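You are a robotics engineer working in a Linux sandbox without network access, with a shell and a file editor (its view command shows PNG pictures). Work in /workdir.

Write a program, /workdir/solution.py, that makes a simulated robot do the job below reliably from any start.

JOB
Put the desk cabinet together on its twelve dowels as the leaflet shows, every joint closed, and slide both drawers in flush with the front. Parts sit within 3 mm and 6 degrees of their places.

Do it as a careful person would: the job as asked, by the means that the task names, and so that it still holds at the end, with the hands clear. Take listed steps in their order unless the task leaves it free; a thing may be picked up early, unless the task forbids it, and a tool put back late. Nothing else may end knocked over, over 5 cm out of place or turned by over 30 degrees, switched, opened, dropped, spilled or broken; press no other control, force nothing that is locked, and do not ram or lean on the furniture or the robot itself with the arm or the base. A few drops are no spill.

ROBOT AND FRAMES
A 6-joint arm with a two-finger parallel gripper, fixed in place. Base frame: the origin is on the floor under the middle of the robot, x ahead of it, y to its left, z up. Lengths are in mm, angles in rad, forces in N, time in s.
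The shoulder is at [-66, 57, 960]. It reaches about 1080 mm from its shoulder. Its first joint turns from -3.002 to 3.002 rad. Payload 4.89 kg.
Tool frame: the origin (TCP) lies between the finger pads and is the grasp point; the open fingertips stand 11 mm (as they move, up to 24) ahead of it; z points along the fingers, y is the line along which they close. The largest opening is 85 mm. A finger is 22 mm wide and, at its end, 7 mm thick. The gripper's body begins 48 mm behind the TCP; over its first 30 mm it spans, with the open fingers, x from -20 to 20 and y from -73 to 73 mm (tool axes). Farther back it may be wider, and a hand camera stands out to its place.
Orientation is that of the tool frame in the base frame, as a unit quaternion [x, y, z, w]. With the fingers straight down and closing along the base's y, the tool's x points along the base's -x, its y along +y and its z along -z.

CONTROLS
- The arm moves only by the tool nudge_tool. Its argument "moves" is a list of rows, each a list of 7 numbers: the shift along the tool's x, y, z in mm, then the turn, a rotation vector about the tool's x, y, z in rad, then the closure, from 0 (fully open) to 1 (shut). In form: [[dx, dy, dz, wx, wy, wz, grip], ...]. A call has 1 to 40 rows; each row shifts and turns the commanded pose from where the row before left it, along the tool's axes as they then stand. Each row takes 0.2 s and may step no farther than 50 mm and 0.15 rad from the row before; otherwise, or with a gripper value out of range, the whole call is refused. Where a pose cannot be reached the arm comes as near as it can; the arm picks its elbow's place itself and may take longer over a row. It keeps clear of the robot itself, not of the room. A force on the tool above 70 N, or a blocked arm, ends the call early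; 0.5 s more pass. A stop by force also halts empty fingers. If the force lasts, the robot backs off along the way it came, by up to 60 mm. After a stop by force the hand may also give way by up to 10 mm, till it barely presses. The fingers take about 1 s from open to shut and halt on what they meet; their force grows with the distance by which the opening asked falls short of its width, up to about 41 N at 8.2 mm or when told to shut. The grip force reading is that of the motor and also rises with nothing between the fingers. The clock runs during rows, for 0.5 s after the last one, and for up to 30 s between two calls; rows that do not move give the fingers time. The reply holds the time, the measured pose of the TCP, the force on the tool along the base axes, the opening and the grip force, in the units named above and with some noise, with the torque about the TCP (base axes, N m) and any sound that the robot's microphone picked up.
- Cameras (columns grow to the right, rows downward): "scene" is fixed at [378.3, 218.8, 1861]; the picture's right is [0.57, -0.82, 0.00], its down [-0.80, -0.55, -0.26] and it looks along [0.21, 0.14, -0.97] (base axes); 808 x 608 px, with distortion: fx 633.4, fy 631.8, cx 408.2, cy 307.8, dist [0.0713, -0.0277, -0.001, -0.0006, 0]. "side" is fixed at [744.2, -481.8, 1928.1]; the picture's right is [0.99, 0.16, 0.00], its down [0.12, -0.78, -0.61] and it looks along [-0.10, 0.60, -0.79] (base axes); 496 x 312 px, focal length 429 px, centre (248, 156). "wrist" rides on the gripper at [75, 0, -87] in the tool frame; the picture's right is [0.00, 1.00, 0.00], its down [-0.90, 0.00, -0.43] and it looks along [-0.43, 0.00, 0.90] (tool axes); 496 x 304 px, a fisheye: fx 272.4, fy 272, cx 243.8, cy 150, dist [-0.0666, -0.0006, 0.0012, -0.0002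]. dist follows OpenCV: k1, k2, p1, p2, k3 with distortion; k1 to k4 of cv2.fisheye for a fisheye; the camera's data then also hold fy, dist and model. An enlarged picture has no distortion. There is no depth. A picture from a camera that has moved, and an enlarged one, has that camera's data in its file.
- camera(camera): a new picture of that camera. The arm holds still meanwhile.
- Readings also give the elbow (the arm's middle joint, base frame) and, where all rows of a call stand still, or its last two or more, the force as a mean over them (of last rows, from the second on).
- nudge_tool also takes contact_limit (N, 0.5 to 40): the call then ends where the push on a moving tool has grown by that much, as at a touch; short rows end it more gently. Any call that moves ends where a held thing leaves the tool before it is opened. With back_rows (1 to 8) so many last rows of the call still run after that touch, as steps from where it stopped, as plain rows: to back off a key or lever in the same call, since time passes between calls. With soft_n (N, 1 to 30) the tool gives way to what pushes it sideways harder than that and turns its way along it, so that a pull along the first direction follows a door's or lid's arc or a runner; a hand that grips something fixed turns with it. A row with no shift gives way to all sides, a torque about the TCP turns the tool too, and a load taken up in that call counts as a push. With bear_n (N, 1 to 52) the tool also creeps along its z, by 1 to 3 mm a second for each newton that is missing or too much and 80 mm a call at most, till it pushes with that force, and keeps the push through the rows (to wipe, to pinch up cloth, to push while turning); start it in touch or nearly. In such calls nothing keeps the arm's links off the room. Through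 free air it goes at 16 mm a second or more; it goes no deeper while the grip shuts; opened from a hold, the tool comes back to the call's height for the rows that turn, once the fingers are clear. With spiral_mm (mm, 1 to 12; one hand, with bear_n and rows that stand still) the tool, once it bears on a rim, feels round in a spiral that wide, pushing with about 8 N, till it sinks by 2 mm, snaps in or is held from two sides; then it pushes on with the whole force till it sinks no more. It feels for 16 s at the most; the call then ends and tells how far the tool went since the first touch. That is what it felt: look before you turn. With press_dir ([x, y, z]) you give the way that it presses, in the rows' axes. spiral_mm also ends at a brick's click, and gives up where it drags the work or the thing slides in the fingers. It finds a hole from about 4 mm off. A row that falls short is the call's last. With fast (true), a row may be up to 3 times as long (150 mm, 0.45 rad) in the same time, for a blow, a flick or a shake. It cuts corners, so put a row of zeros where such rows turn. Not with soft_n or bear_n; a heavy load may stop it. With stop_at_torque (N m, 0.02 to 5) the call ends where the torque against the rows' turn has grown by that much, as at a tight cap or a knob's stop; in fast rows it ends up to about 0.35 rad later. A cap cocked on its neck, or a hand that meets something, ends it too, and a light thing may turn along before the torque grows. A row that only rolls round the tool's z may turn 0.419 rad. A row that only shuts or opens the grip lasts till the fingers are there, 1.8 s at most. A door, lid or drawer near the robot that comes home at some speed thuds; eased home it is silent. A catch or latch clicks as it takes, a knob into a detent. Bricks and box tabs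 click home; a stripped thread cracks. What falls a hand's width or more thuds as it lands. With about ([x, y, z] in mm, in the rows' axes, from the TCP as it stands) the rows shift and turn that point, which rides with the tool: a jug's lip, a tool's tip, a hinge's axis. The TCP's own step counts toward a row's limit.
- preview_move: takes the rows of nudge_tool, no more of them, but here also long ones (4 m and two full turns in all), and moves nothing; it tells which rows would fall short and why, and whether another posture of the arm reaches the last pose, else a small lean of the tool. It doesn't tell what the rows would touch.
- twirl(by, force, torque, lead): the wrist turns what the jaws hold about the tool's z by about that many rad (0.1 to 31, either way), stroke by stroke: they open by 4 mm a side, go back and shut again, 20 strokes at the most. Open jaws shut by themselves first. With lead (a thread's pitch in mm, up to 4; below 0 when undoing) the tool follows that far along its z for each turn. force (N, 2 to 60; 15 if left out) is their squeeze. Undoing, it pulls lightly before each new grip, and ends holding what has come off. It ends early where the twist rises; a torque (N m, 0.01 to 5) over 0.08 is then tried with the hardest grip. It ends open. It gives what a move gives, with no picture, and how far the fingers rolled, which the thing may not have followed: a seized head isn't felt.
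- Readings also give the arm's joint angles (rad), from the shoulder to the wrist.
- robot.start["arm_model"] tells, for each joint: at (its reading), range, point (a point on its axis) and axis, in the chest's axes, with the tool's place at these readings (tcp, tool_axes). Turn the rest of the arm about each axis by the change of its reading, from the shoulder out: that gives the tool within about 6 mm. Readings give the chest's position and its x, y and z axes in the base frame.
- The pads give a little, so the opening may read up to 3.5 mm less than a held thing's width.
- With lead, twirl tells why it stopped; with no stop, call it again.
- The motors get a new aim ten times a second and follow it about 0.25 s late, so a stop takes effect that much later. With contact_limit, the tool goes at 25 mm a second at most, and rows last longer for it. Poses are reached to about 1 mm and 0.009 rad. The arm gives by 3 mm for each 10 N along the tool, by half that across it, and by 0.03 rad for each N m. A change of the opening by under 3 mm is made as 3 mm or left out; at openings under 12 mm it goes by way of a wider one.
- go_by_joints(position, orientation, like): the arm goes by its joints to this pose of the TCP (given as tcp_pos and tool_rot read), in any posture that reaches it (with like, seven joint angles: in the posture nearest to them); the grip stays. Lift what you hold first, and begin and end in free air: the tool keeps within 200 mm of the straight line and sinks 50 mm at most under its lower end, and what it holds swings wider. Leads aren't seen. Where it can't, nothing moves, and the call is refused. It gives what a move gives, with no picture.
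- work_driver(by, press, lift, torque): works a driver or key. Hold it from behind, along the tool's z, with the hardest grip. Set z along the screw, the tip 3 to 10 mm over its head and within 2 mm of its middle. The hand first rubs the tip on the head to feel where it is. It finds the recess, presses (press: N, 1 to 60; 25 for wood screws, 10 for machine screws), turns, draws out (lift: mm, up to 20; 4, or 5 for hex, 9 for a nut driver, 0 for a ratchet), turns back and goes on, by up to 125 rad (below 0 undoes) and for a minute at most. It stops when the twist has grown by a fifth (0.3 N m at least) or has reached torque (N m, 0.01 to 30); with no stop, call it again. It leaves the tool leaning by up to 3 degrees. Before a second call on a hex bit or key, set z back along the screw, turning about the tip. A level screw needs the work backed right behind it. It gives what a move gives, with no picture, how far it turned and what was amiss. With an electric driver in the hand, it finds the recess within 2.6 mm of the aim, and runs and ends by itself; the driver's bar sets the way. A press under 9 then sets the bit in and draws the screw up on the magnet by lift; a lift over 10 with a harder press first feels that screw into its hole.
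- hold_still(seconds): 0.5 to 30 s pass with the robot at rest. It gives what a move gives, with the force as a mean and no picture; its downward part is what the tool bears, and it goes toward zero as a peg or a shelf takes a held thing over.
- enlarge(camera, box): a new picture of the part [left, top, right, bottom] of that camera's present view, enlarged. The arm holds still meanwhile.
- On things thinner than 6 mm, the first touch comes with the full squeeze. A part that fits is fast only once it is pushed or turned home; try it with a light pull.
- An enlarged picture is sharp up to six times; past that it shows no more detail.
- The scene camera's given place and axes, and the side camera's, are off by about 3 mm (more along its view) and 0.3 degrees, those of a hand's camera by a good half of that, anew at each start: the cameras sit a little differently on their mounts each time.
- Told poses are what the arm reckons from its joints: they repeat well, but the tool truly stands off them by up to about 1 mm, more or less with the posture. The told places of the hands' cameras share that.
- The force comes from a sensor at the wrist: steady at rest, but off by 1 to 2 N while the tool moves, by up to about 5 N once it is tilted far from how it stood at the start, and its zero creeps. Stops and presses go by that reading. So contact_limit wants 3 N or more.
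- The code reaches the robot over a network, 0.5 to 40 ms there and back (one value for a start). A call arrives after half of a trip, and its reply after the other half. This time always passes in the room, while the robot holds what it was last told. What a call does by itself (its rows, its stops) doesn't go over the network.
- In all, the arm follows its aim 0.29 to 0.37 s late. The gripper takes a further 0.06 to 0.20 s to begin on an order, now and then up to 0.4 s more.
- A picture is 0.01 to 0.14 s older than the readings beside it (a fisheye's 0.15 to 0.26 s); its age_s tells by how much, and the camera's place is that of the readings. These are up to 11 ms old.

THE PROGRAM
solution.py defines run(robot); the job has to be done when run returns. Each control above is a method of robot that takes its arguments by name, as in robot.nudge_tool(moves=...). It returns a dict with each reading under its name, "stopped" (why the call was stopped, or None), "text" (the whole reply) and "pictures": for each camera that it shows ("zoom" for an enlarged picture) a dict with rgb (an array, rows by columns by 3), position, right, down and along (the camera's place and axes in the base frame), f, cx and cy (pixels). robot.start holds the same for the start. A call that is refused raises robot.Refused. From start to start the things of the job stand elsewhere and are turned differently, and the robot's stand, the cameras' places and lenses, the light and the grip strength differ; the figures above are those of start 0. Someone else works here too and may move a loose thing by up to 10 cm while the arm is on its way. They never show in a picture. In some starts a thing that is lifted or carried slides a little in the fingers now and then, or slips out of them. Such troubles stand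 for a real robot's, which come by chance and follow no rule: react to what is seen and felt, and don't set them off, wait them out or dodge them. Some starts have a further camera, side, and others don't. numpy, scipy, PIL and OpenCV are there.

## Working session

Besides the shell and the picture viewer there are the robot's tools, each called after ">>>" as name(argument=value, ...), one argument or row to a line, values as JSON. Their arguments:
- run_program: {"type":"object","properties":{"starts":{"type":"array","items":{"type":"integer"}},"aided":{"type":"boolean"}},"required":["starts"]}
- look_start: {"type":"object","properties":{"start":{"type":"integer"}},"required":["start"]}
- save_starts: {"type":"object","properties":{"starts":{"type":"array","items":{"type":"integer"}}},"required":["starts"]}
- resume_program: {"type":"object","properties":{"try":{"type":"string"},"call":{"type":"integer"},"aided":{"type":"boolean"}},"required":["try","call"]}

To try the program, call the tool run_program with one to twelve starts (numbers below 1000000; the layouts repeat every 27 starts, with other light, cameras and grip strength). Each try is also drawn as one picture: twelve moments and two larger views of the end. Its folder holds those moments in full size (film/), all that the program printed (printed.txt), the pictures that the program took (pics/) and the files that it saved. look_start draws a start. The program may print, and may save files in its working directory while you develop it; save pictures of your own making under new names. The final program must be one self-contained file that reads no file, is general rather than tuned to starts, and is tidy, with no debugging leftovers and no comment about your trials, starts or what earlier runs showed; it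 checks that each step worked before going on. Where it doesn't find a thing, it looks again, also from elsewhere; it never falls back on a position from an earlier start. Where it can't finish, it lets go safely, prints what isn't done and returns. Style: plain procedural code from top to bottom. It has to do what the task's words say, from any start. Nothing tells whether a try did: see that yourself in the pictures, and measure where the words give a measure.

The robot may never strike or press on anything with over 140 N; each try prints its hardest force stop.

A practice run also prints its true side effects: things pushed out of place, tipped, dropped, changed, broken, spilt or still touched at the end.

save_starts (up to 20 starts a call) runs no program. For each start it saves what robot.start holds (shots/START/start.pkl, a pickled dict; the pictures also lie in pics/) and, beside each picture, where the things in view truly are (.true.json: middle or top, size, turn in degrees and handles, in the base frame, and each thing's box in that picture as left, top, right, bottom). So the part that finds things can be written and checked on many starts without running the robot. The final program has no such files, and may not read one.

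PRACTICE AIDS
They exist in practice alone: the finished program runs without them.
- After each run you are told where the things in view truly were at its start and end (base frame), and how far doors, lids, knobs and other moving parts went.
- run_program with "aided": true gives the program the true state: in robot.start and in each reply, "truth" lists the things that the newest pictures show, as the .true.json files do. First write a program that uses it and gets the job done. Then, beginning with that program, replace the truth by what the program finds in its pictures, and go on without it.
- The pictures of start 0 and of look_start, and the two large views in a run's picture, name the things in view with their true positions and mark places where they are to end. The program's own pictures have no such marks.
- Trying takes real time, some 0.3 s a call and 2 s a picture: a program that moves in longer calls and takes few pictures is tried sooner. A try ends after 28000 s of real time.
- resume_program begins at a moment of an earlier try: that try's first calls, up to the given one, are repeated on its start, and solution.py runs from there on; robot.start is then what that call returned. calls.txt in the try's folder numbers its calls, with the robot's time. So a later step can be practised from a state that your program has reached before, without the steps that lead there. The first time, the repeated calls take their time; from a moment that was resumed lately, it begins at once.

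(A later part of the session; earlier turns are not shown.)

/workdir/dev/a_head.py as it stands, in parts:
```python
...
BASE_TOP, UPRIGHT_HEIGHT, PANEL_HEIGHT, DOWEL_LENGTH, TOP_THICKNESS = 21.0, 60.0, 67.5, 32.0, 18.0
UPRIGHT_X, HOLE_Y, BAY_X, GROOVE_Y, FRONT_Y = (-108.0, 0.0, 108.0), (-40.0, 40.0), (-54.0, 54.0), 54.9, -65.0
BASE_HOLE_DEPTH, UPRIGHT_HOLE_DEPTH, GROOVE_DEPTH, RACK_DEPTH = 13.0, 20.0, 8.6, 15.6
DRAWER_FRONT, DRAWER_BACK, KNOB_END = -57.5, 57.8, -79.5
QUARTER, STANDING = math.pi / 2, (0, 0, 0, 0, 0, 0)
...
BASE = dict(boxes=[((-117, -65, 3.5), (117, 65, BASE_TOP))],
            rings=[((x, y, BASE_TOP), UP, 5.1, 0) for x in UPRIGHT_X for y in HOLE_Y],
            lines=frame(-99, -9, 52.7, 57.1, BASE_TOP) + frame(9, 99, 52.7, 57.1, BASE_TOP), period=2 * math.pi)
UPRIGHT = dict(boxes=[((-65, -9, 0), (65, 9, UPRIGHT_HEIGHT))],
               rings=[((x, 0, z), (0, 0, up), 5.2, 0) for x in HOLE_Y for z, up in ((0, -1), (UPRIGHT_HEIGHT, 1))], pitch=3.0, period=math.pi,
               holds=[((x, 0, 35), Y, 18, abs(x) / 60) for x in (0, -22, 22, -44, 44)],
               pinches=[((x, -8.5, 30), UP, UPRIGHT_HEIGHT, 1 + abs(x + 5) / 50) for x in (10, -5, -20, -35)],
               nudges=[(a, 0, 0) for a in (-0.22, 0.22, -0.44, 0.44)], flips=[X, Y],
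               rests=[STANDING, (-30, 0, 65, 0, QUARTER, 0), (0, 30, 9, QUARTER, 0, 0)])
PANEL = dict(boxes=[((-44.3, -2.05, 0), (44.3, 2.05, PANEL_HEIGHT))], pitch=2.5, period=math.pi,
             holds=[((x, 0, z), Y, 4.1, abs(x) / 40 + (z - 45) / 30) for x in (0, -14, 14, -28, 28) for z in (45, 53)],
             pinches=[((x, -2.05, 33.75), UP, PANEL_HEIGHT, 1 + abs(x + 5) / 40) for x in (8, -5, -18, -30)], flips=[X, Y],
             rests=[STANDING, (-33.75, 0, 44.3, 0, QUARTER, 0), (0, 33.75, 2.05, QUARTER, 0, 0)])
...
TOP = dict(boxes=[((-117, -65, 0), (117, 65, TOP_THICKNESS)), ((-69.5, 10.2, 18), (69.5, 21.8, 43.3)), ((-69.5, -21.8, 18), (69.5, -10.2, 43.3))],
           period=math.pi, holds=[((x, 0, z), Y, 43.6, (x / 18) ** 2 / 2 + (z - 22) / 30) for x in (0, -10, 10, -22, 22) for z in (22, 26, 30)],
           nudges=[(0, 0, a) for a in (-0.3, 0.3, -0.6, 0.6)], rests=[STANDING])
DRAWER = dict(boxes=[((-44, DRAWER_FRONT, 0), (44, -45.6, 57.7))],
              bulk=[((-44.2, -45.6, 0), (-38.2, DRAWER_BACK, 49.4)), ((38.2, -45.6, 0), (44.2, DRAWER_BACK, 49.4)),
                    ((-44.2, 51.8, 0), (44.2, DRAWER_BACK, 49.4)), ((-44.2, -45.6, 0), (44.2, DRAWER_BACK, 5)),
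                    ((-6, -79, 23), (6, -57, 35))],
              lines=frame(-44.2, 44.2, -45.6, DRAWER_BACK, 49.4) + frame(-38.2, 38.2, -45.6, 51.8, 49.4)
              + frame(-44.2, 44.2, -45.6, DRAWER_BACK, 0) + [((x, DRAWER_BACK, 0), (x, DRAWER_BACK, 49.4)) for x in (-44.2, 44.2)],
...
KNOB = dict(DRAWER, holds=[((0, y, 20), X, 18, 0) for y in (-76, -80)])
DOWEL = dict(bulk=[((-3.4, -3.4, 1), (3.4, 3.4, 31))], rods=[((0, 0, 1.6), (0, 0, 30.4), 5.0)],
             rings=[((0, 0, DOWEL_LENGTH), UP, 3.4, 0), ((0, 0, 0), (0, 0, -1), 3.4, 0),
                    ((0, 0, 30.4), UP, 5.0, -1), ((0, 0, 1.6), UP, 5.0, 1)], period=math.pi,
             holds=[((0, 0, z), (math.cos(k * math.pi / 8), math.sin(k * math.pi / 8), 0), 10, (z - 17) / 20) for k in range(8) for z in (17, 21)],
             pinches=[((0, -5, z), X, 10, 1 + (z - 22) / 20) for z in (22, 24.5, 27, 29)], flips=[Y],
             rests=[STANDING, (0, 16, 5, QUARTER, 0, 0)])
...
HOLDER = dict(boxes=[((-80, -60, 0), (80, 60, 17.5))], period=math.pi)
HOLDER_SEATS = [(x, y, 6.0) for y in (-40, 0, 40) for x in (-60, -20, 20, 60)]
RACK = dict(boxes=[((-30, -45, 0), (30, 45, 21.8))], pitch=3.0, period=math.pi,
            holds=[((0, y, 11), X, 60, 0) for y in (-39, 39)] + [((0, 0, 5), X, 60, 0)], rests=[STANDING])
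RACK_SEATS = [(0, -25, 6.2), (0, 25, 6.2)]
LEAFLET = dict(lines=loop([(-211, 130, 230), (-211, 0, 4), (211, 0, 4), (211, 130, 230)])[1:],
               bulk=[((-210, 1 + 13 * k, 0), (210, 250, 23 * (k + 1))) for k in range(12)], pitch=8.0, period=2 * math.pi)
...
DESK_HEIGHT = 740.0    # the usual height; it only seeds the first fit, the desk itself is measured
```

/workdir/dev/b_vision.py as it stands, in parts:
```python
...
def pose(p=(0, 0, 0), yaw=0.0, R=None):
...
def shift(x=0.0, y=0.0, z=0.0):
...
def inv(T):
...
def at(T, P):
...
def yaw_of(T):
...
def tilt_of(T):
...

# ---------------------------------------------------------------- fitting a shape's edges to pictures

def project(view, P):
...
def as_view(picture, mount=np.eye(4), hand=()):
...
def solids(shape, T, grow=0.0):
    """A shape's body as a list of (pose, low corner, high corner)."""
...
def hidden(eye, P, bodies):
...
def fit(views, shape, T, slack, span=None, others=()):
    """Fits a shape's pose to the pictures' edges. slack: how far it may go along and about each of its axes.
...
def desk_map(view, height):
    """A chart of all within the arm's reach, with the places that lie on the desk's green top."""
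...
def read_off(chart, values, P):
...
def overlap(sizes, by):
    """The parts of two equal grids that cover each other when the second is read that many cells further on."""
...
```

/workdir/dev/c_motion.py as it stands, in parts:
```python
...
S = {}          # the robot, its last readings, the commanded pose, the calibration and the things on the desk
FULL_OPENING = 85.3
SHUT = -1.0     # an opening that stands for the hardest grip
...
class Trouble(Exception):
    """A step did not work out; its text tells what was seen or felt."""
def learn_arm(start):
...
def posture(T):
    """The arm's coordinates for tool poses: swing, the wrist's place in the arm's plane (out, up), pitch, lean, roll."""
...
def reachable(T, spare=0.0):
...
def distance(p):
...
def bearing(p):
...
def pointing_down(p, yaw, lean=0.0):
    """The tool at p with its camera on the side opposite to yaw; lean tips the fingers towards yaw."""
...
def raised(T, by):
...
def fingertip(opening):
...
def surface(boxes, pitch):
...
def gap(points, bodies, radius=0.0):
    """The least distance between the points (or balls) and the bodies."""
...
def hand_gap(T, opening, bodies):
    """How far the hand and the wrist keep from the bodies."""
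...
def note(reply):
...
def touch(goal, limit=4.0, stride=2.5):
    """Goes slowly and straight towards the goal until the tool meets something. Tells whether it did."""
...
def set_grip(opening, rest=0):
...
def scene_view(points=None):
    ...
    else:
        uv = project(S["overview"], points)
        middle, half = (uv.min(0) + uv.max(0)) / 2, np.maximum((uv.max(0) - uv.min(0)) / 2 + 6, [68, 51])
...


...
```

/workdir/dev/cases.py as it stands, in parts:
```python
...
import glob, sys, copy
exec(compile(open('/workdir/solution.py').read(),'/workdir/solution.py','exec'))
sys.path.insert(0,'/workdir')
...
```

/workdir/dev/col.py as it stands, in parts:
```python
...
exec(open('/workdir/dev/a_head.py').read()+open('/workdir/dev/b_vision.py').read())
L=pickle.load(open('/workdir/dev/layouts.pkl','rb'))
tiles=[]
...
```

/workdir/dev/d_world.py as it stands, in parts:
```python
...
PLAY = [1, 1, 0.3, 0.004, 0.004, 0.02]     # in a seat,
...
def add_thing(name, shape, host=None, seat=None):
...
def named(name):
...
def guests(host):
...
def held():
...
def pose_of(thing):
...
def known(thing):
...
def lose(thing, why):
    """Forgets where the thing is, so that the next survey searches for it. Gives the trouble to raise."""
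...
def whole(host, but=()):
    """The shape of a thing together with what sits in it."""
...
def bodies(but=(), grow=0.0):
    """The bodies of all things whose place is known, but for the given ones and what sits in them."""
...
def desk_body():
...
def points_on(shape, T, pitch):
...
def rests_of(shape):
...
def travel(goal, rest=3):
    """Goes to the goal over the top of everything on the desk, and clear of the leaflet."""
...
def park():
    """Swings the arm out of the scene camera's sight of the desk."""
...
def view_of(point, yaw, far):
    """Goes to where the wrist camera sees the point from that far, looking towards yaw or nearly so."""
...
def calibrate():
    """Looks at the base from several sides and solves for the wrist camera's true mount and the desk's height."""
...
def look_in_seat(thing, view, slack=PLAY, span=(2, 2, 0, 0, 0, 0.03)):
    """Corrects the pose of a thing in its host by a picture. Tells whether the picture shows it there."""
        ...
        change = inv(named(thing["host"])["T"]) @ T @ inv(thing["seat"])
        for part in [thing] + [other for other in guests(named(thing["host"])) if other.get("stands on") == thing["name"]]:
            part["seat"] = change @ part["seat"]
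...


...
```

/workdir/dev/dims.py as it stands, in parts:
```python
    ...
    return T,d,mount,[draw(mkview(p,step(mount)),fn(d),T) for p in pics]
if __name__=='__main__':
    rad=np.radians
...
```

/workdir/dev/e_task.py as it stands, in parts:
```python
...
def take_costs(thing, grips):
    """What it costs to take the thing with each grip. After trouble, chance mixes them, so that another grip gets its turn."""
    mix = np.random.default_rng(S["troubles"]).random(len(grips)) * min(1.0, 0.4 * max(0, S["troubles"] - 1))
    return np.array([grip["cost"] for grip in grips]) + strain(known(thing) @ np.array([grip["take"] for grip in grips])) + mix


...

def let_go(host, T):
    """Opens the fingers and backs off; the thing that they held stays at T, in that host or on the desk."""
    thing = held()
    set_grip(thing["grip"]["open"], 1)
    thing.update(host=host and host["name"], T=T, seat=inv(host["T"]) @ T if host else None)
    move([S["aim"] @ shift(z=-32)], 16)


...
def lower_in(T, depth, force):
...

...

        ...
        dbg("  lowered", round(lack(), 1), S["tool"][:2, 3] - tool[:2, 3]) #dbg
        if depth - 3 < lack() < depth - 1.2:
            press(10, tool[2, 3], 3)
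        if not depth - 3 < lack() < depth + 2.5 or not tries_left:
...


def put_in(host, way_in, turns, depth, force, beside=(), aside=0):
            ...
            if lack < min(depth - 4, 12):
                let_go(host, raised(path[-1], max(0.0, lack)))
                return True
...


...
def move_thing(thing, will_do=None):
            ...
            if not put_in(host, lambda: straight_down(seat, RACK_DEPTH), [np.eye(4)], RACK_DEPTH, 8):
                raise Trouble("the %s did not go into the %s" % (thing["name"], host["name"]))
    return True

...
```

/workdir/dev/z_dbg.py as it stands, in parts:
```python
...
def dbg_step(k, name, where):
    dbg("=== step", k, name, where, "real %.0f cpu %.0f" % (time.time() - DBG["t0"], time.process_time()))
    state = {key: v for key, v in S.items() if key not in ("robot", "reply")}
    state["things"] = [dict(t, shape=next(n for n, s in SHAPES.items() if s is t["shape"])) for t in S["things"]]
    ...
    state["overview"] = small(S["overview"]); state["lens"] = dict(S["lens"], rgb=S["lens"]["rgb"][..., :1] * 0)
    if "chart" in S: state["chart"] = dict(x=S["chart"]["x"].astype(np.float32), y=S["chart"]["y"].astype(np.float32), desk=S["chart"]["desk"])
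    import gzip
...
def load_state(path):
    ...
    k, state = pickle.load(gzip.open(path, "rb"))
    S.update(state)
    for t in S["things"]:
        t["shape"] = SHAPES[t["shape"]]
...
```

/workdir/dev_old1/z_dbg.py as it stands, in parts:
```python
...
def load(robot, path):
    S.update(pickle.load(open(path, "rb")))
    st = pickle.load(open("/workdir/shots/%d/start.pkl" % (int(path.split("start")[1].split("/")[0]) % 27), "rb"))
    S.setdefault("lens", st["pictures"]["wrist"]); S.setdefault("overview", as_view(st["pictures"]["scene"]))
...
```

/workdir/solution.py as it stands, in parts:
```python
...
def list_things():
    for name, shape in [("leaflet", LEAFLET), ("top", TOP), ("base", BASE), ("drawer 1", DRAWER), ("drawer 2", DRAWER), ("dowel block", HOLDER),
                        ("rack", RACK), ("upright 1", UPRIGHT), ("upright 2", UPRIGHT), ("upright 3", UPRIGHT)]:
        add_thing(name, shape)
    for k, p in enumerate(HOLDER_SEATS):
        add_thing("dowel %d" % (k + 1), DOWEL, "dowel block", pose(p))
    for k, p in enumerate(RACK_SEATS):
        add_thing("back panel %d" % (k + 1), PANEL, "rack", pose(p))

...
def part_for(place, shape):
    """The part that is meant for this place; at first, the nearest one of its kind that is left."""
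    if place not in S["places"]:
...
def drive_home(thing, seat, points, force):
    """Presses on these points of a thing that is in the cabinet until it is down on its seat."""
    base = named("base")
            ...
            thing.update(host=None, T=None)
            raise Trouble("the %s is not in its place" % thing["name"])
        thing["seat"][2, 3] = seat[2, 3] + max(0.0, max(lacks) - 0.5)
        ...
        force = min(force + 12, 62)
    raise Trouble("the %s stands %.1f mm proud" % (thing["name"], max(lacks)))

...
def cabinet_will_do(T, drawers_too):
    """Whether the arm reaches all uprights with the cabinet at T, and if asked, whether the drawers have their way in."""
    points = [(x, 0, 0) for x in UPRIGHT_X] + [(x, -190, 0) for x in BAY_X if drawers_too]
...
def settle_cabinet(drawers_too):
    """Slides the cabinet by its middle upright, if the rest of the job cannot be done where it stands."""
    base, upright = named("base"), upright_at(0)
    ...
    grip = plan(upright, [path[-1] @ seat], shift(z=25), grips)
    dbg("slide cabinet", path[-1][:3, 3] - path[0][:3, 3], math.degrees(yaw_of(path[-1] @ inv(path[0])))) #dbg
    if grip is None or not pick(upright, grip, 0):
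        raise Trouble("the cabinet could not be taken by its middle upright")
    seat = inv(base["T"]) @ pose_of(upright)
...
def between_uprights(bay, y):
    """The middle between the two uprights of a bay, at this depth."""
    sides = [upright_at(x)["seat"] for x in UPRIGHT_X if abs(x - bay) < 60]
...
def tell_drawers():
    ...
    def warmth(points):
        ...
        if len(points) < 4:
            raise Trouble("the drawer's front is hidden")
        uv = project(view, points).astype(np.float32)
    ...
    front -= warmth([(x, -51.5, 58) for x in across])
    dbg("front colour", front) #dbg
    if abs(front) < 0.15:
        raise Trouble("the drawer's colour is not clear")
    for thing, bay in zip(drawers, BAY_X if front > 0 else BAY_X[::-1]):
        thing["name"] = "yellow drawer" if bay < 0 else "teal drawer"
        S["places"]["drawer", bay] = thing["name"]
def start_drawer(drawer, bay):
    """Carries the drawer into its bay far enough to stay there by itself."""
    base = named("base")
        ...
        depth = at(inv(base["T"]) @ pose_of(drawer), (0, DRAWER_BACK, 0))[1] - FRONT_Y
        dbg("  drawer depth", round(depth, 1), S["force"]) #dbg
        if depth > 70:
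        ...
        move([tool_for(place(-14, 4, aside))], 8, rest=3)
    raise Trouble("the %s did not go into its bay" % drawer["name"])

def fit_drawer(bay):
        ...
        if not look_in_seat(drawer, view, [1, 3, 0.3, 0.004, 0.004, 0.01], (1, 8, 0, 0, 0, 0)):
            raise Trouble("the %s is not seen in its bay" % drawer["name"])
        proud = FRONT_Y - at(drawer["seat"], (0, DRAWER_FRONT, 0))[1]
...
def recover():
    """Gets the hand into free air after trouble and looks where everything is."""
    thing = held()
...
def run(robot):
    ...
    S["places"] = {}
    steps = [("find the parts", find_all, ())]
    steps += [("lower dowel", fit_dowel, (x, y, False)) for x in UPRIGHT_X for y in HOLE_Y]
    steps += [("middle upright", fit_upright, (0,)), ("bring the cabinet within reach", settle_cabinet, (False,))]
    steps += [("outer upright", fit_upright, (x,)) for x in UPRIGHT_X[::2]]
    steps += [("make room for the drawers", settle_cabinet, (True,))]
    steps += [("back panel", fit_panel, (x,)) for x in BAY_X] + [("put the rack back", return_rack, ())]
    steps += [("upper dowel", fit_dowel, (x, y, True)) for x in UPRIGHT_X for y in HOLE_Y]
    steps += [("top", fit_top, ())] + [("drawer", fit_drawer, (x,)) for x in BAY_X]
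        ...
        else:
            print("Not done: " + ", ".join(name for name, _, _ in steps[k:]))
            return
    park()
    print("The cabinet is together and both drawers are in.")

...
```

```bash
cd /workdir/dev && python3 - <<'EOF'
s=open('e_task.py').read()
def rep(a,b):
    global s
    assert s.count(a)==1,(s.count(a),a)
    s=s.replace(a,b)
rep('''        if depth - 3 < lack() < depth - 1.2:
''','''        if depth - 3 < lack() < depth + 2.5:
''')
rep('''def let_go(host, T):
    """Opens the fingers and backs off; the thing that they held stays at T, in that host or on the desk."""
    thing = held()
    set_grip(thing["grip"]["open"], 1)
    thing.update(host=host and host["name"], T=T, seat=inv(host["T"]) @ T if host else None)
''','''def let_go(host, T):
    """Opens the fingers and backs off; the thing that they held stays at the pose T in that host, or on the desk."""
    thing = held()
    set_grip(thing["grip"]["open"], 1)
    thing.update(host=host and host["name"], T=T, seat=T)
''')
rep('''let_go(host, raised(path[-1], max(0.0, lack)))''','''let_go(host, inv(host["T"]) @ raised(path[-1], max(0.0, lack)))''')
open('e_task.py','w').write(s)
EOF
cat > f_run.py <<'EOF'


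# ---------------------------------------------------------------- dowels, uprights, back panels and top

def part_for(place, shape):
    """The part that is meant for this place; at first, the nearest one of its kind that is left."""
    if place not in S["places"]:
        left = [thing for thing in S["things"] if thing["shape"] is shape and thing["name"] not in S["places"].values()]
        S["places"][place] = min(left, key=lambda thing: distance(known(thing)[:3, 3]) if pose_of(thing) is not None else 1e4)["name"]
    return named(S["places"][place])


def upright_at(x):
    return named(S["places"]["upright", x])


def uprights_beside(bay):
    return [upright_at(x) for x in UPRIGHT_X if abs(x - bay) < 60]


def between_uprights(bay, y):
    """The middle between the two uprights of a bay, at this depth."""
    return np.mean([T[0, 3] + T[0, 0] / T[1, 0] * (y - T[1, 3]) for T in (upright["seat"] for upright in uprights_beside(bay))])


def insert(thing, way_in, turns, depth, force, beside=(), aside=0):
    """Takes the thing and puts it into the cabinet, unless it is there."""
    base = named("base")
    if thing["host"] != "base":
        path = [known(base) @ seat for seat in way_in()]
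        take(thing, [path[-1] @ turn for turn in turns], path[0] @ inv(path[-1]))
        if not put_in(base, way_in, turns, depth, force, beside, aside):
            raise Trouble("the %s did not go in" % thing["name"])


def drive_home(thing, seat, points, force):
    """Presses on these points of a thing that is in the cabinet until it is down on its seat."""
    base = named("base")
    for _ in range(3):
        above = max(0.0, thing["seat"][2, 3] - seat[2, 3])
        lacks = [push_home(at(known(base) @ seat, point), above, force) for point in points]
        if min(lacks) < -3:
            raise lose(thing, "is not in its place")
        thing["seat"][2, 3] = seat[2, 3] + (max(lacks) - 0.5 if max(lacks) > 1.2 else 0)
        if max(lacks) <= 1.2:
            return
        force = min(force + 12, 62)
    if max(lacks) > 2.2:
        raise lose(thing, "stands %.1f mm proud" % max(lacks))


def fit_dowel(x, y, upper):
    dowel = part_for(("dowel", x, y, upper), DOWEL)

    def seat(depth):
        if upper:
            mouth = min(at(upright_at(x)["seat"], [(end, 0, UPRIGHT_HEIGHT) for end in HOLE_Y]), key=lambda p: abs(p[1] - y))
            return pose(mouth - [0, 0, depth])
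        return shift(x, y, BASE_TOP - depth)

    turns = [pose(yaw=k * math.pi / 6) for k in range(12)]
    insert(dowel, lambda: straight_down(seat(9), 9), turns, 9, 16, [upright_at(x)] if upper else [])
    dowel["stands on"] = upright_at(x)["name"] if upper else None
    drive_home(dowel, seat(UPRIGHT_HOLE_DEPTH if upper else BASE_HOLE_DEPTH), [(0, 0, DOWEL_LENGTH)], 48)


def upright_seat(x):
    return pose((x * 1.003, 0, BASE_TOP), QUARTER)


def fit_upright(x):
    upright, depth = part_for(("upright", x), UPRIGHT), DOWEL_LENGTH - BASE_HOLE_DEPTH
    insert(upright, lambda: straight_down(upright_seat(x), depth), HALF_TURNS, depth, 18)
    drive_home(upright, upright_seat(x), [(0, 0, UPRIGHT_HEIGHT)], 30)


def fit_panel(bay):
    """The panel just fits between the uprights, so it goes down between them askew, is set straight, and then goes to its groove."""
    panel = part_for(("panel", bay), PANEL)

    def place(y, z, yaw=0.0):
        return pose((between_uprights(bay, y), y, BASE_TOP + z), yaw)

    def way_in():
        return [place(35, UPRIGHT_HEIGHT + 16, 0.5), place(35, 5, 0.5), place(35, 5), place(GROOVE_Y, 5), place(GROOVE_Y, -GROOVE_DEPTH)]

    insert(panel, way_in, HALF_TURNS, GROOVE_DEPTH, 12, uprights_beside(bay))
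    drive_home(panel, way_in()[-1], [(0, 0, PANEL_HEIGHT)], 20)


def fit_top():
    top, depth = named("top"), DOWEL_LENGTH - UPRIGHT_HOLE_DEPTH

    def seat():
        middle = np.mean([upright_at(x)["seat"][:2, 3] for x in UPRIGHT_X], 0)
        return pose(np.r_[middle, BASE_TOP + UPRIGHT_HEIGHT])

    insert(top, lambda: straight_down(seat(), depth), HALF_TURNS, depth, 25, aside=165)
    drive_home(top, seat(), [(x, 0, TOP_THICKNESS) for x in (-98, 98)], 40)


# ---------------------------------------------------------------- sliding the cabinet to where the work can be done

def cabinet_will_do(T, drawers_too, spare=0.0):
    """Whether the arm reaches all uprights with the cabinet at T, and if asked, whether the drawers have their way in."""
    points = [(x, 0, 0) for x in UPRIGHT_X] + [(x, -190, 0) for x in BAY_X if drawers_too]
    if distance(at(T, points)).max() > 888 - spare:
        return False
    leaflet = named("leaflet")
    if not drawers_too or leaflet["T"] is None:
        return True
    hand = at(T, [(x, -200, z) for x in BAY_X for z in (130, 200, 270)])
    leaflet = solids(LEAFLET, leaflet["T"])
    return gap(hand, leaflet, 70.0) > spare and gap(points_on(drawer_lane(), T, 20), leaflet) > spare + 2


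def cabinet_path(drawers_too):
    """The poses through which the cabinet can be slid between the other things to the nearest place that will do, or None."""
    base = named("base")
    now, start, units = known(base), np.array([24, 24, 27]), np.array([15, 15, 0.125])

    def pose_at(node):
        x, y, turn = (node - start) * units
        return pose(now[:3, 3] + [x, y, 0], yaw_of(now) + turn)

    clearance = clearance_map(bodies([base]))
    footprint = surface([((-117, -65, 0), (117, 65, 1))], 13)[::2]
    xs, ys, turns = (np.arange(-n, n + 1) * size for n, size in zip(start, units))
    places = now[:3, 3] + np.stack(np.meshgrid(xs, ys, [0], indexing="ij"), -1)
    least = np.stack([read_off(S["chart"], clearance, places + at(pose(yaw=yaw_of(now) + turn), footprint)).min(-1) for turn in turns], -1)
    free = (least >= np.clip(least[tuple(start)], 2.5, 7)) & (distance(places) > 500) & (distance(places) < 900)
    toll = np.pad(np.where(free, 1 + 10 / np.maximum(least, 1), np.inf)[1:-1, 1:-1, 1:-1], 1, constant_values=np.inf)
    hops = [np.array(hop) for hop in itertools.product((-1, 0, 1), repeat=3) if any(hop)]
    far = np.full(toll.shape, np.inf)
    far[tuple(start)] = 0
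    for _, hop in itertools.product(range(50), hops):
        here, there = overlap(far.shape, hop)
        far[here] = np.minimum(far[here], far[there] + toll[here] * np.linalg.norm(hop))
    ends = np.argwhere((far < np.inf) & (least > 11))
    ends = ends[np.argsort(far[tuple(ends.T)])]
    nodes = [next((node for node in ends if cabinet_will_do(pose_at(node), drawers_too, 14)), None)]
    if nodes[0] is None:
        return None
    while far[tuple(nodes[-1])] > 0:
        node = nodes[-1]
        nodes.append(node + min(hops, key=lambda hop: far[tuple(node + hop)] + toll[tuple(node)] * np.linalg.norm(hop)))
    return [pose_at(node) for node in ndimage.uniform_filter1d(np.array([start] + nodes[::-1] + nodes[:1], float), 3, 0, mode="nearest")]


def slide_cabinet(path):
    """Slides the cabinet through these poses by its middle upright."""
    base, upright = named("base"), upright_at(0)
    others = bodies([base])

    def goes_along(grip):
        tools = np.array(path) @ upright["seat"] @ grip["hold"]
        return strain(tools).max() < 1.5 and all(hand_gap(T, grip["open"], others) > 4 for T in tools[::2])

    grips = [grip for grip in grips_of(UPRIGHT) if grip["cost"] < 0.6 and goes_along(grip)]
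    grip = grips and plan(upright, [path[-1] @ upright["seat"]], LIFT, grips)
    square = min((upright_seat(0) @ turn for turn in HALF_TURNS), key=lambda T: abs(yaw_of(T @ inv(upright["seat"]))))
    dbg("slide cabinet", path[-1][:3, 3] - path[0][:3, 3], math.degrees(yaw_of(path[-1] @ inv(path[0]))), len(path)) #dbg
    if not grip or not pick(upright, grip, 0):
        raise Trouble("the cabinet could not be taken by its middle upright")
    try:
        seat = inv(base["T"]) @ pose_of(upright)
        move([tool_for(T @ inv(path[0]) @ base["T"] @ seat) for T in path[1:]], 6, rest=3, contact_limit=18)
        base["T"] = pose(np.r_[pose_of(upright)[:2, 3], S["desk"]], yaw_of(pose_of(upright) @ inv(seat)))
        look(base)
        move([tool_for(base["T"] @ square)], 3, rest=1)
    finally:
        let_go(base, square)


def settle_cabinet(drawers_too):
    """Slides the cabinet, if the rest of the job cannot be done where it stands."""
    base = named("base")
    for _ in range(6):
        if cabinet_will_do(known(base), drawers_too):
            return
        survey()
        path = cabinet_path(drawers_too)
        if path is not None:
            slide_cabinet(list(itertools.takewhile(lambda T: abs(yaw_of(T @ inv(path[0]))) < 1.75, path)))
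            continue
        loose = [thing for thing in S["things"] if not thing["host"] and (thing["shape"] is DRAWER or thing["shape"] is TOP)]
        nearest = min(loose, key=lambda thing: np.linalg.norm((known(thing) - base["T"])[:2, 3]))
        if not drawers_too or not move_thing(nearest, lambda: np.linalg.norm((nearest["T"] - base["T"])[:2, 3]) > 320):
            return


# ---------------------------------------------------------------- the drawers

def tell_drawers():
    """Tells the drawers apart by the colour of one's front, against its plain wooden rim."""
    drawers = sorted((thing for thing in S["things"] if thing["shape"] is DRAWER), key=lambda thing: distance(known(thing)[:3, 3]))
    drawers = drawers[::-1] if S["troubles"] % 2 else drawers
    drawer = drawers[0]
    yaw = yaw_of(drawer["T"]) + QUARTER
    outer = math.cos(yaw - bearing(drawer["T"][:3, 3])) > 0
    view_of(at(drawer["T"], (0, -50, 40)), yaw if outer else yaw + math.pi, 250)
    view = look(drawer)

    def warmth(points):
        points = at(drawer["T"], points)
        points = points[~hidden(view["T"][:3, 3], points, bodies() + view["hand"])]
        if len(points) < 4:
            raise Trouble("the drawer's front is hidden")
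        uv = project(view, points).astype(np.float32)
        colour = np.median(cv2.remap(view["img"], uv[None, :, 0], uv[None, :, 1], cv2.INTER_LINEAR)[0], 0)
        return colour[0] - colour[2]

    across = np.arange(-32, 33, 8)
    front = warmth([(x, y, z) for x in across for y in (DRAWER_FRONT - 0.3, -45.3) for z in (44, 50)])
    front -= warmth([(x, -51.5, 58) for x in across])
    dbg("front colour", front) #dbg
    if abs(front) < 0.15:
        raise Trouble("the drawer's colour is not clear")
    for thing, bay in zip(drawers, BAY_X if front > 0 else BAY_X[::-1]):
        thing["name"] = "yellow drawer" if bay < 0 else "teal drawer"
        S["places"]["drawer", bay] = thing["name"]


def look_at_front(bay):
    """Looks at the cabinet from the front and corrects how its base, uprights and top stand. Gives the picture."""
    base = named("base")
    view_of(at(known(base), (bay, FRONT_Y - 10, 50)), yaw_of(base["T"]) + QUARTER, 220)
    view = look(base)
    others = [body for guest in guests(base) for body in solids(guest["shape"], pose_of(guest))]
    T, score, _ = fit([view], BASE, base["T"], PLAY, None, others)
    dbg("  base alone", (inv(base["T"]) @ T)[:3, 3], round(1000 * yaw_of(inv(base["T"]) @ T)), round(score, 2)) #dbg
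    if score > 0.5:
        base["T"] = pose(np.r_[T[:2, 3], S["desk"]], yaw_of(T))
    for part in [named("top")] + [upright_at(x) for x in UPRIGHT_X]:
        look_in_seat(part, view, span=None)
    return view


def start_drawer(drawer, bay):
    """Carries the drawer into its bay far enough to stay there by itself."""
    base = named("base")

    def place(depth, lift, aside=0.0):
        return known(base) @ shift(between_uprights(bay, FRONT_Y) + aside, FRONT_Y + depth - DRAWER_BACK, BASE_TOP + lift)

    for other in [thing for thing in S["things"] if thing["shape"] is DRAWER and not thing["host"] and thing is not drawer]:
        if not held() and gap(points_on(drawer_lane([bay]), known(base), 12), solids(DRAWER, known(other))) < 8:
            survey()
            move_thing(other)
            if gap(points_on(drawer_lane([bay]), known(base), 12), solids(DRAWER, known(other))) < 8:
                raise Trouble("the %s is in the way" % other["name"])
    if not held():
        look_at_front(bay)
    take(drawer, [place(78, 1)], place(-14, 4) @ inv(place(78, 1)))
    travel(tool_for(place(-14, 4)))
    for aside in (0, 1, -1, 0, 2, -2):
        look_in_hand()
        look(base)
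        move([tool_for(place(-5, 4, aside))], 10)
        if not touch(tool_for(place(14, 4, aside)), 3.5, 1.5):
            touch(tool_for(place(78, 1.5)), 7, 4)
        depth = at(inv(base["T"]) @ pose_of(drawer), (0, DRAWER_BACK, 0))[1] - FRONT_Y
        dbg("  drawer depth", round(depth, 1), S["force"]) #dbg
        if depth > 70:
            touch(raised(S["aim"], -5), 3, 1.5)
            return let_go(base, inv(base["T"]) @ place(depth, 0))
        move([tool_for(place(-14, 4, aside))], 8, rest=3)
    raise Trouble("the %s did not go into its bay" % drawer["name"])


def push_drawer(drawer, by):
    """Pushes the drawer in by its knob, with the side of the shut fingers."""
    T = known(named("base"))
    inward = T[:3, 1]
    tip = at(pose_of(drawer), (0, KNOB_END - 11, 24 + fingertip(0)))
    tools = [pointing_down(tip, yaw_of(T) + turn) for turn in (QUARTER, -QUARTER)]
    tool = min(tools, key=lambda T: abs(posture(T)[5] - posture(S["aim"])[5]) + 10 * (not reachable(T, 4)))
    travel(pose(-6 * inward) @ tool, 0)
    touch(pose(by * inward) @ tool, 12 + 6 * S["troubles"], 3 if by > 6 else 1)
    drawer["seat"] = shift(y=(S["tool"][:3, 3] - tip) @ inward) @ drawer["seat"]
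    move([pose(-10 * inward) @ S["aim"]], 10)


def pull_drawer(drawer, by):
    """Pulls the drawer out by its knob."""
    base = named("base")
    grip = plan(drawer, [known(drawer)], np.eye(4), grips_of(KNOB))
    if not grip or not pick(drawer, grip, 0):
        raise Trouble("the %s could not be taken by its knob" % drawer["name"])
    try:
        touch(pose(-by * base["T"][:3, 1]) @ S["aim"], 15, 1)
    finally:
        let_go(base, inv(base["T"]) @ pose_of(drawer))


def make_flush(bay):
    """Moves the drawer until its front is flush with the cabinet's. Gives the number of moves that it took."""
    drawer = named(S["places"]["drawer", bay])
    for moves in range(8):
        S["grip"] = SHUT
        view = look_at_front(bay)
        if not any(look_in_seat(drawer, view, [1, 3, 0.3, 0.004, 0.004, 0.01], (1, span, 0, 0, 0, 0)) for span in (10, 45)):
            raise lose(drawer, "is not seen in its bay")
        proud = FRONT_Y - at(drawer["seat"], (0, DRAWER_FRONT, 0))[1]
        dbg("  proud", round(proud, 2)) #dbg
        if abs(proud) < 1.2 + 0.15 * moves:
            return moves
        if proud > 0:
            push_drawer(drawer, proud - (4 if proud > 7 else 0.6))
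        else:
            pull_drawer(drawer, -proud)
    raise Trouble("the %s does not stay flush" % drawer["name"])


def fit_drawer(bay):
    if ("drawer", bay) not in S["places"]:
        tell_drawers()
    drawer = named(S["places"]["drawer", bay])
    if drawer["host"] != "base":
        start_drawer(drawer, bay)
    make_flush(bay)


def check_drawers():
    """One drawer may move while the other is pushed, so both are looked at until neither needs a move."""
    if all(sum(make_flush(bay) for bay in BAY_X) for _ in range(4)):
        raise Trouble("the drawers do not stay flush")


# ---------------------------------------------------------------- the whole job

def return_rack():
    """Puts the rack back, if it had to be moved."""
    rack = named("rack")
    if "home" in rack and (rack is held() or np.linalg.norm((known(rack) - rack["home"])[:2, 3]) > 20):
        take(rack, [rack["home"]], LIFT)
        set_down(rack["home"])


def find_all():
    survey()
    calibrate()


def recover():
    """Gets the hand into free air after trouble and looks where everything is."""
    note(S["robot"].hold_still(seconds=1.5))
    S.update(aim=S["tool"], adrift=True)
    if held() and S["opening"] < held()["grip"]["width"] / 2:
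        lose(held(), "fell")
    if held():
        touch(raised(S["aim"], 25), 15, 5)
        look_in_hand()
    else:
        touch(S["aim"] @ shift(z=-35), 15, 5)
    survey()
    if held() and S["troubles"] % 2 == 0:
        move_thing(held())


def give_up():
    """Sets down what the hand holds and gets it clear of the desk."""
    for _ in range(3):
        try:
            recover()
            if held() and not move_thing(held()):
                spot = free_spots(held(), np.eye(4))[0][:3, 3]
                travel(pointing_down(spot + [0, 0, 180], bearing(spot)))
                touch(raised(S["aim"], -160), 3.5)
                let_go(None, pose_of(held()))
            return park()
        except (Trouble, S["robot"].Refused, ValueError, IndexError) as trouble:
            print("letting go: %s" % trouble)


def begin(robot):
    S.clear()
    S.update(robot=robot, things=[], places={}, grips={}, troubles=0, desk=DESK_HEIGHT, mount=np.eye(4), scene_error=np.eye(4),
             grip=FULL_OPENING, adrift=True)
    note(robot.start)
    learn_arm(robot.start)
    pictures = robot.start["pictures"]
    S.update(aim=S["tool"], lens=pictures["wrist"], eye=inv(S["tool"]) @ as_view(pictures["wrist"])["T"], overview=as_view(pictures["scene"]))
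    for name, shape in [("leaflet", LEAFLET), ("top", TOP), ("base", BASE), ("drawer 1", DRAWER), ("drawer 2", DRAWER), ("dowel block", HOLDER),
                        ("rack", RACK), ("upright 1", UPRIGHT), ("upright 2", UPRIGHT), ("upright 3", UPRIGHT)]:
        add_thing(name, shape)
    for k, p in enumerate(HOLDER_SEATS):
        add_thing("dowel %d" % (k + 1), DOWEL, "dowel block", pose(p))
    for k, p in enumerate(RACK_SEATS):
        add_thing("back panel %d" % (k + 1), PANEL, "rack", pose(p))


def run(robot):
    begin(robot)
    steps = [("find the parts", find_all, ())]
    steps += [("lower dowel", fit_dowel, (x, y, False)) for x in UPRIGHT_X for y in HOLE_Y]
    steps += [("middle upright", fit_upright, (0,)), ("bring the cabinet within reach", settle_cabinet, (False,))]
    steps += [("outer upright", fit_upright, (x,)) for x in UPRIGHT_X[::2]]
    steps += [("make room for the drawers", settle_cabinet, (True,))]
    steps += [("back panel", fit_panel, (x,)) for x in BAY_X]
    steps += [("upper dowel", fit_dowel, (x, y, True)) for x in UPRIGHT_X for y in HOLE_Y]
    steps += [("top", fit_top, ())] + [("drawer", fit_drawer, (x,)) for x in BAY_X]
    steps += [("put the rack back", return_rack, ()), ("check the drawers", check_drawers, ()), ("clear the hand", park, ())]
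    first = dbg_resume(robot) #dbg
    for k, (name, task, where) in enumerate(steps):
        if k < first: continue #dbg
        dbg_step(k, name, where) #dbg
        for attempt in range(7):
            S["troubles"] = attempt
            try:
                if attempt:
                    recover()
                task(*where)
                break
            except (Trouble, robot.Refused, ValueError, IndexError) as trouble:
                print("%s: %s" % (name, trouble))
                dbg_error(trouble) #dbg
        else:
            give_up()
            print("Not done: " + ", ".join(name for name, _, _ in steps[k:]))
            return
    print("The cabinet is together and both drawers are in.")
EOF
cat > build.py <<'EOF'
import sys
a=sys.argv[1:]
final='final' in a
files=['a_head.py','b_vision.py','c_motion.py','d_world.py','e_task.py','f_run.py']
s=''.join(open('/workdir/dev/'+f).read() for f in files)
if final: s=''.join(l for l in s.splitlines(True) if not l.rstrip().endswith('#dbg'))
else: s+=''.join(open('/workdir/dev/'+f).read() for f in ['z_dbg.py']+[f for f in a if f.endswith('.py')])
compile(s,'s','exec');open('/workdir/solution.py','w').write(s)
EOF
python3 - <<'EOF'
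s=open('/workdir/dev/z_dbg.py').read()
s=s.replace('''if key not in ("robot", "reply")}''','''if key not in ("robot", "reply", "grips")}''')
s=s.replace('''desk=S["chart"]["desk"])''','''desk=S["chart"]["desk"], cell=S["chart"]["cell"])''')
s=s.replace('''    S.update(state)
''','''    S.update(state, grips={})
''')
s+='''

def dbg_error(trouble):
    if not isinstance(trouble, Trouble):
        import traceback
        dbg(traceback.format_exc())
'''
open('/workdir/dev/z_dbg.py','w').write(s)
EOF
cat > offplan.py <<'EOF'
"""Offline dry run of the planner over the known layouts."""
import pickle, sys, time
exec(compile(open('/workdir/solution.py').read(),'/workdir/solution.py','exec'))
L=pickle.load(open('/workdir/dev/layouts.pkl','rb'))
def dbg(*a): pass
def setup(s):
    st=pickle.load(open('/workdir/shots/%d/start.pkl'%s,'rb'))
    class R: start=st
    _begin(R)
    S["chart"]=desk_map(S["overview"],740.)
    names=dict(leaf=["leaflet"],top=["top"],base=["base"],drawer=["drawer 1","drawer 2"],holder=["dowel block"],rack=["rack"],up=["upright 1","upright 2","upright 3"])
    for n,T in L[s]: named(names[n].pop(0))["T"]=pose(np.r_[T[:2,3],740.],yaw_of(T))
def survey(): pass
def lean(T): return round(math.degrees(math.pi-tilt_of(T)))
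def short(thing): return thing["name"].replace("upright ","u").replace("dowel ","d").replace("back panel ","p")
def pick(thing,grip,lift=25):
    out.append("%s(%d%s r%.0f)"%(short(thing),lean(known(thing)@grip["take"]),"n"*grip["nudged"]+"p"*grip["pinch"],grip["room"]))
    S["tool"]=known(thing)@grip["take"]; thing.update(host="hand",seat=inv(grip["hold"]),grip=grip); return True
def set_down(T):
    out.append("-> desk r%.0f rest%d lean %d;"%(distance(T[:3,3]),np.argmin([tilt_of(T@inv(r)) for r in rests_of(held()["shape"])]),lean(tool_for(T)))); held().update(host=None,T=T)
def put_in(host,way_in,turns,depth,force,beside=(),aside=0):
    paths=[[host["T"]@s@t for s in way_in()] for t in turns]
    k=best_goal([p[-1] for p in paths],paths[0][0]@inv(paths[0][-1]))
    if lean(tool_for(paths[k][-1]))>0: out.append("-> %s lean %d;"%(host["name"],lean(tool_for(paths[k][-1]))))
    held().update(host=host["name"],seat=way_in()[-1]@turns[k]); return True
def drive_home(thing,seat,points,force): thing["seat"][2,3]=seat[2,3]
def let_go(host,T): held().update(host=host and host["name"],T=T,seat=T)
def move(poses,*a,**k): S["tool"]=S["aim"]=poses[-1]; return True
def look(thing): pass
_slide=slide_cabinet
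def slide_cabinet(p):
    _slide(p)
    out.append("SLIDE %s %d n%d;"%(np.round(p[-1][:2,3]-p[0][:2,3]),math.degrees(yaw_of(p[-1]@inv(p[0]))),len(p)))
def settle(d):
    settle_cabinet(d)
    if not cabinet_will_do(named("base")["T"],d): out.append("NO CABINET PATH")
def drawer(bay,name):
    base=named("base"); dr=named(name)
    place=lambda depth,lift: base["T"]@shift(bay,FRONT_Y+depth-DRAWER_BACK,BASE_TOP+lift)
    for other in [t for t in S["things"] if t["shape"] is DRAWER and not t["host"] and t is not dr]:
        if gap(points_on(drawer_lane([bay]),base["T"],12),solids(DRAWER,known(other)))<8: move_thing(other)
    take(dr,[place(78,1)],place(-14,4)@inv(place(78,1))); dr.update(host="base",seat=inv(base["T"])@place(115,0))
def all_steps(order=1):
    steps=[(fit_dowel,(x,y,False)) for x in UPRIGHT_X for y in HOLE_Y]+[(fit_upright,(0,)),(settle,(False,)),(fit_upright,(-108.,)),(fit_upright,(108.,)),(settle,(True,))]
    steps+=[(fit_panel,(x,)) for x in BAY_X]+[(fit_dowel,(x,y,True)) for x in UPRIGHT_X for y in HOLE_Y]+[(fit_top,())]
    return steps+[(drawer,(x,n)) for x,n in zip(BAY_X,["drawer 1","drawer 2"][::order])]+[(return_rack,())]
def dry(steps):
    for f,a in steps:
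        t=time.time()
        try: f(*a)
        except Trouble as e: out.append("\n   TROUBLE %s %s %s"%(f.__name__,a,e)); return False
        if time.time()-t>4: out.append("[%.0fs]"%(time.time()-t))
    return True
def report(s,t0): _print(s,"%.0fs"%(time.time()-t0)," ".join(o for o in out if not (o[0]=="d" and o[1].isdigit() and "(0 r" in o)),flush=True)
if __name__=="__main__":
  for s in map(int,sys.argv[2:]):
    setup(s); out=[]; t0=time.time(); dry(all_steps(int(sys.argv[1]))); report(s,t0)
EOF
cd /workdir && python3 dev/build.py && (python3 dev/offplan.py 1 0 1 2 3 4 5 6 > /tmp/a.txt 2>&1 & python3 dev/offplan.py 1 7 8 9 10 11 12 13 > /tmp/b.txt 2>&1; wait; cat /tmp/a.txt /tmp/b.txt)
```

```text
0 10s d12(10 r4) -> base lean 10; d6(10 r4) -> base lean 10; u3(0 r8) u3(0 r8) SLIDE [-45. -60.] 0 n7; u2(0 r8) u1(20 r8) -> base lean 20; p2(0 r8) p1(0 r8) top(10 r7) -> base lean 10; drawer 1(0 r3) drawer 2(10 r8) -> desk r866 rest0 lean 10; drawer 2(0 r3)
1 8s u1(0 r8) u2(0 r8) u3(0 r8) p2(0 r8) p1(10 r8) -> base lean 10; top(0 r8) drawer 1(20 r8) -> desk r864 rest0 lean 20; drawer 1(0 r3) drawer 2(0 r3)
2 6s u2(0 r8) u3(0 r8) u1(40 r8) -> base lean 40; p2(0 r8) p1(0 r8) top(0 r8) drawer 1(0 r3) 
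   TROUBLE drawer (54.0, 'drawer 2') no way was found to take the drawer 2
3 7s u2(0 r8) u3(0 r8) u1(0 r8) p2(10 r8) -> base lean 10; p1(10 r8) -> base lean 10; top(0 r8) drawer 1(0 r3) drawer 2(20 r8) -> desk r879 rest0 lean 20; drawer 2(0 r3)
4 9s u1(0 r8) u3(0 r8) u2(10 r8) -> base lean 10; p2(0 r8) p1(0 r8) top(0 r8) drawer 1(0 r6) -> desk r869 rest0 lean 0; drawer 1(10 r3) drawer 2(0 r3)
5 9s u1(0 r8) u2(0 r8) u3(0 r8) u1(0 r8) SLIDE [-105.  -75.] 0 n10; p2(0 r8) p1(10 r8) -> base lean 10; top(0 r8) drawer 1(10 r3) drawer 2(30 r7) -> desk r868 rest0 lean 30; drawer 2(0 r3)
6 10s d12(10 r3) -> base lean 10; u1(0 r8) u2(0 r8) u3(0 r8) u1(0 r8) SLIDE [ -60. -135.] -78 n14; p2(0 r8) p1(0 r8) top(10 r7) -> base lean 10; drawer 1(30 r6) -> desk r871 rest0 lean 30; drawer 1(10 r3) drawer 2(0 r3)
7 7s d6(10 r4) -> base lean 10; u1(0 r8) u2(0 r8) u3(10 r8) -> base lean 10; p2(10 r8) -> base lean 10; p1(10 r8) -> base lean 10; d1(10 r4) -> base lean 10; top(0 r8) drawer 1(30 r7) -> desk r809 rest0 lean 30; drawer 1(0 r3) drawer 2(10 r3)
8 8s u3(0 r8) u2(0 r8) u1(0 r8) p2(0 r8) p1(0 r8) top(0 r8) drawer 1(10 r8) -> desk r864 rest0 lean 10; drawer 1(10 r3) drawer 2(0 r3)
9 8s u1(0 r8) u3(0 r8) u2(10 r8) -> base lean 10; u1(0 r8) SLIDE [-30.   0.] 0 n5; p2(0 r8) p1(0 r8) top(30 r7) -> base lean 30; drawer 1(10 r8) -> desk r757 rest0 lean 10; drawer 1(0 r3) drawer 2(0 r3)
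10 9s u3(0 r8) u1(0 r8) u2(0 r8) u3(0 r8) SLIDE [-30. -60.] 28 n7; p2(0 r8) p1(0 r8) top(0 r8) drawer 1(30 r8) -> desk r690 rest0 lean 30; drawer 1(0 r3) drawer 2(0 r3)
11 8s u1(0 r8) u2(0 r8) u3(0 r8) p2(0 r8) p1(0 r8) top(0 r8) drawer 2(0 r8) -> desk r707 rest0 lean 0; drawer 1(20 r8) -> desk r862 rest0 lean 20; drawer 1(0 r3) drawer 2(0 r3)
12 8s u3(0 r8) u1(0 r8) u2(0 r8) u3(0 r8) SLIDE [-15.   0.] -7 n4; p2(10 r8) -> base lean 10; p1(40 r8) -> base lean 40; top(0 r8) drawer 1(0 r3) drawer 2(30 r7) -> desk r860 rest0 lean 30; drawer 2(0 r3)
13 9s u3(0 r8) u1(0 r8) u2(0 r8) p2(20 r7) -> base lean 20; p1(40 r3) -> base lean 40; top(0 r8) drawer 1(30 r4) -> desk r840 rest0 lean 30; drawer 1(0 r3) drawer 2(0 r3)
```

```bash
cd /workdir && cat > /tmp/t.py <<'EOF'
__name__="x"
exec(open('/workdir/dev/offplan.py').read())
setup(2); out=[]
st=all_steps(1); dry(st[:-2])
d=named("drawer 2"); T=d["T"]
print=_print
print(T[:3,3], distance(T[:3,3]), math.degrees(yaw_of(T)-bearing(T[:3,3])))
for t in S["things"]:
    if not t["host"]: print(t["name"], t["T"][:3,3], round(math.degrees(yaw_of(t["T"]))))
gs=grips_of(DRAWER); c=take_costs(d,gs)
for k in np.argsort(c)[:25]:
    g=gs[k]; tool=T@g["take"]; q=posture(tool)
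    print(round(c[k],2), lean(tool), at(g["hold"],(0,0,fingertip(g["width"]))), g["width"], round(room(whole(d),T,g,LIFT,True,round_about(d)),1), round(room(whole(d),T,g,LIFT,True,desk_body()),1), round(math.hypot(q[1],q[2])), S["reach"])
print(len(grips_for(d,np.eye(4),False)), len(free_spots(d,np.eye(4))))
EOF
python3 /tmp/t.py
```

```text
[1114.2  144.1  740. ] 1064.128688749993 -115.16390553759382
leaflet [885.4 449.7 740. ] -35
base [705.  284.8 740. ] 23
drawer 2 [1114.2  144.1  740. ] -107
dowel block [513.1 387.4 740. ] 130
rack [922.6 -93.5 740. ] 145
1.53 30 [ 41.2 -24.   29. ] 6 -9.3 -9.3 807 813.89458190298
1.77 30 [ 41.2 -24.   29. ] 6 -9.3 -9.3 807 813.89458190298
1.81 40 [41.2 -9.  29. ] 6 -6.3 -6.3 798 813.89458190298
2.02 40 [41.2 -9.  29. ] 6 -6.3 -6.3 798 813.89458190298
2.18 40 [ 41.2 -24.   29. ] 6 -11.9 -11.9 784 813.89458190298
2.39 40 [ 41.2 -24.   29. ] 6 -11.9 -11.9 784 813.89458190298
2.65 50 [41.2 -9.  29. ] 6 -7.3 -7.3 784 813.89458190298
2.82 50 [41.2 -9.  29. ] 6 -7.3 -7.3 784 813.89458190298
3.02 50 [ 41.2 -24.   29. ] 6 -11.7 -11.7 771 813.89458190298
3.17 50 [41.2 12.  29. ] 6 -4.7 -4.7 803 813.89458190298
3.2 50 [ 41.2 -24.   29. ] 6 -11.7 -11.7 771 813.89458190298
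3.35 50 [41.2 12.  29. ] 6 -4.7 -4.7 803 813.89458190298
3.67 60 [41.2 -9.  29. ] 6 -4.3 -4.3 782 813.89458190298
3.81 60 [41.2 -9.  29. ] 6 -9.9 -9.9 782 813.89458190298
4.05 60 [ 41.2 -24.   29. ] 6 -4.3 -4.3 769 813.89458190298
4.18 60 [ 41.2 -24.   29. ] 6 -11.6 -11.6 769 813.89458190298
4.2 60 [41.2 12.  29. ] 6 -4.3 -4.3 801 813.89458190298
4.33 60 [41.2 12.  29. ] 6 -9.8 -9.8 801 813.89458190298
inf 130 [ 41.2 -24.   29. ] 6 -1.0 -1.0 999 813.89458190298
inf 120 [ 41.2 -24.   29. ] 6 -1.0 -1.0 953 813.89458190298
inf 110 [ 41.2 -24.   29. ] 6 -1.0 -1.0 909 813.89458190298
inf 100 [ 41.2 -24.   29. ] 6 -1.0 -1.0 867 813.89458190298
inf 90 [ 41.2 -24.   29. ] 6 -1.0 -1.0 830 813.89458190298
inf 80 [ 41.2 -24.   29. ] 6 -85.1 -85.1 800 813.89458190298
inf 70 [ 41.2 -24.   29. ] 6 -35.2 -35.2 779 813.89458190298
0 80
```

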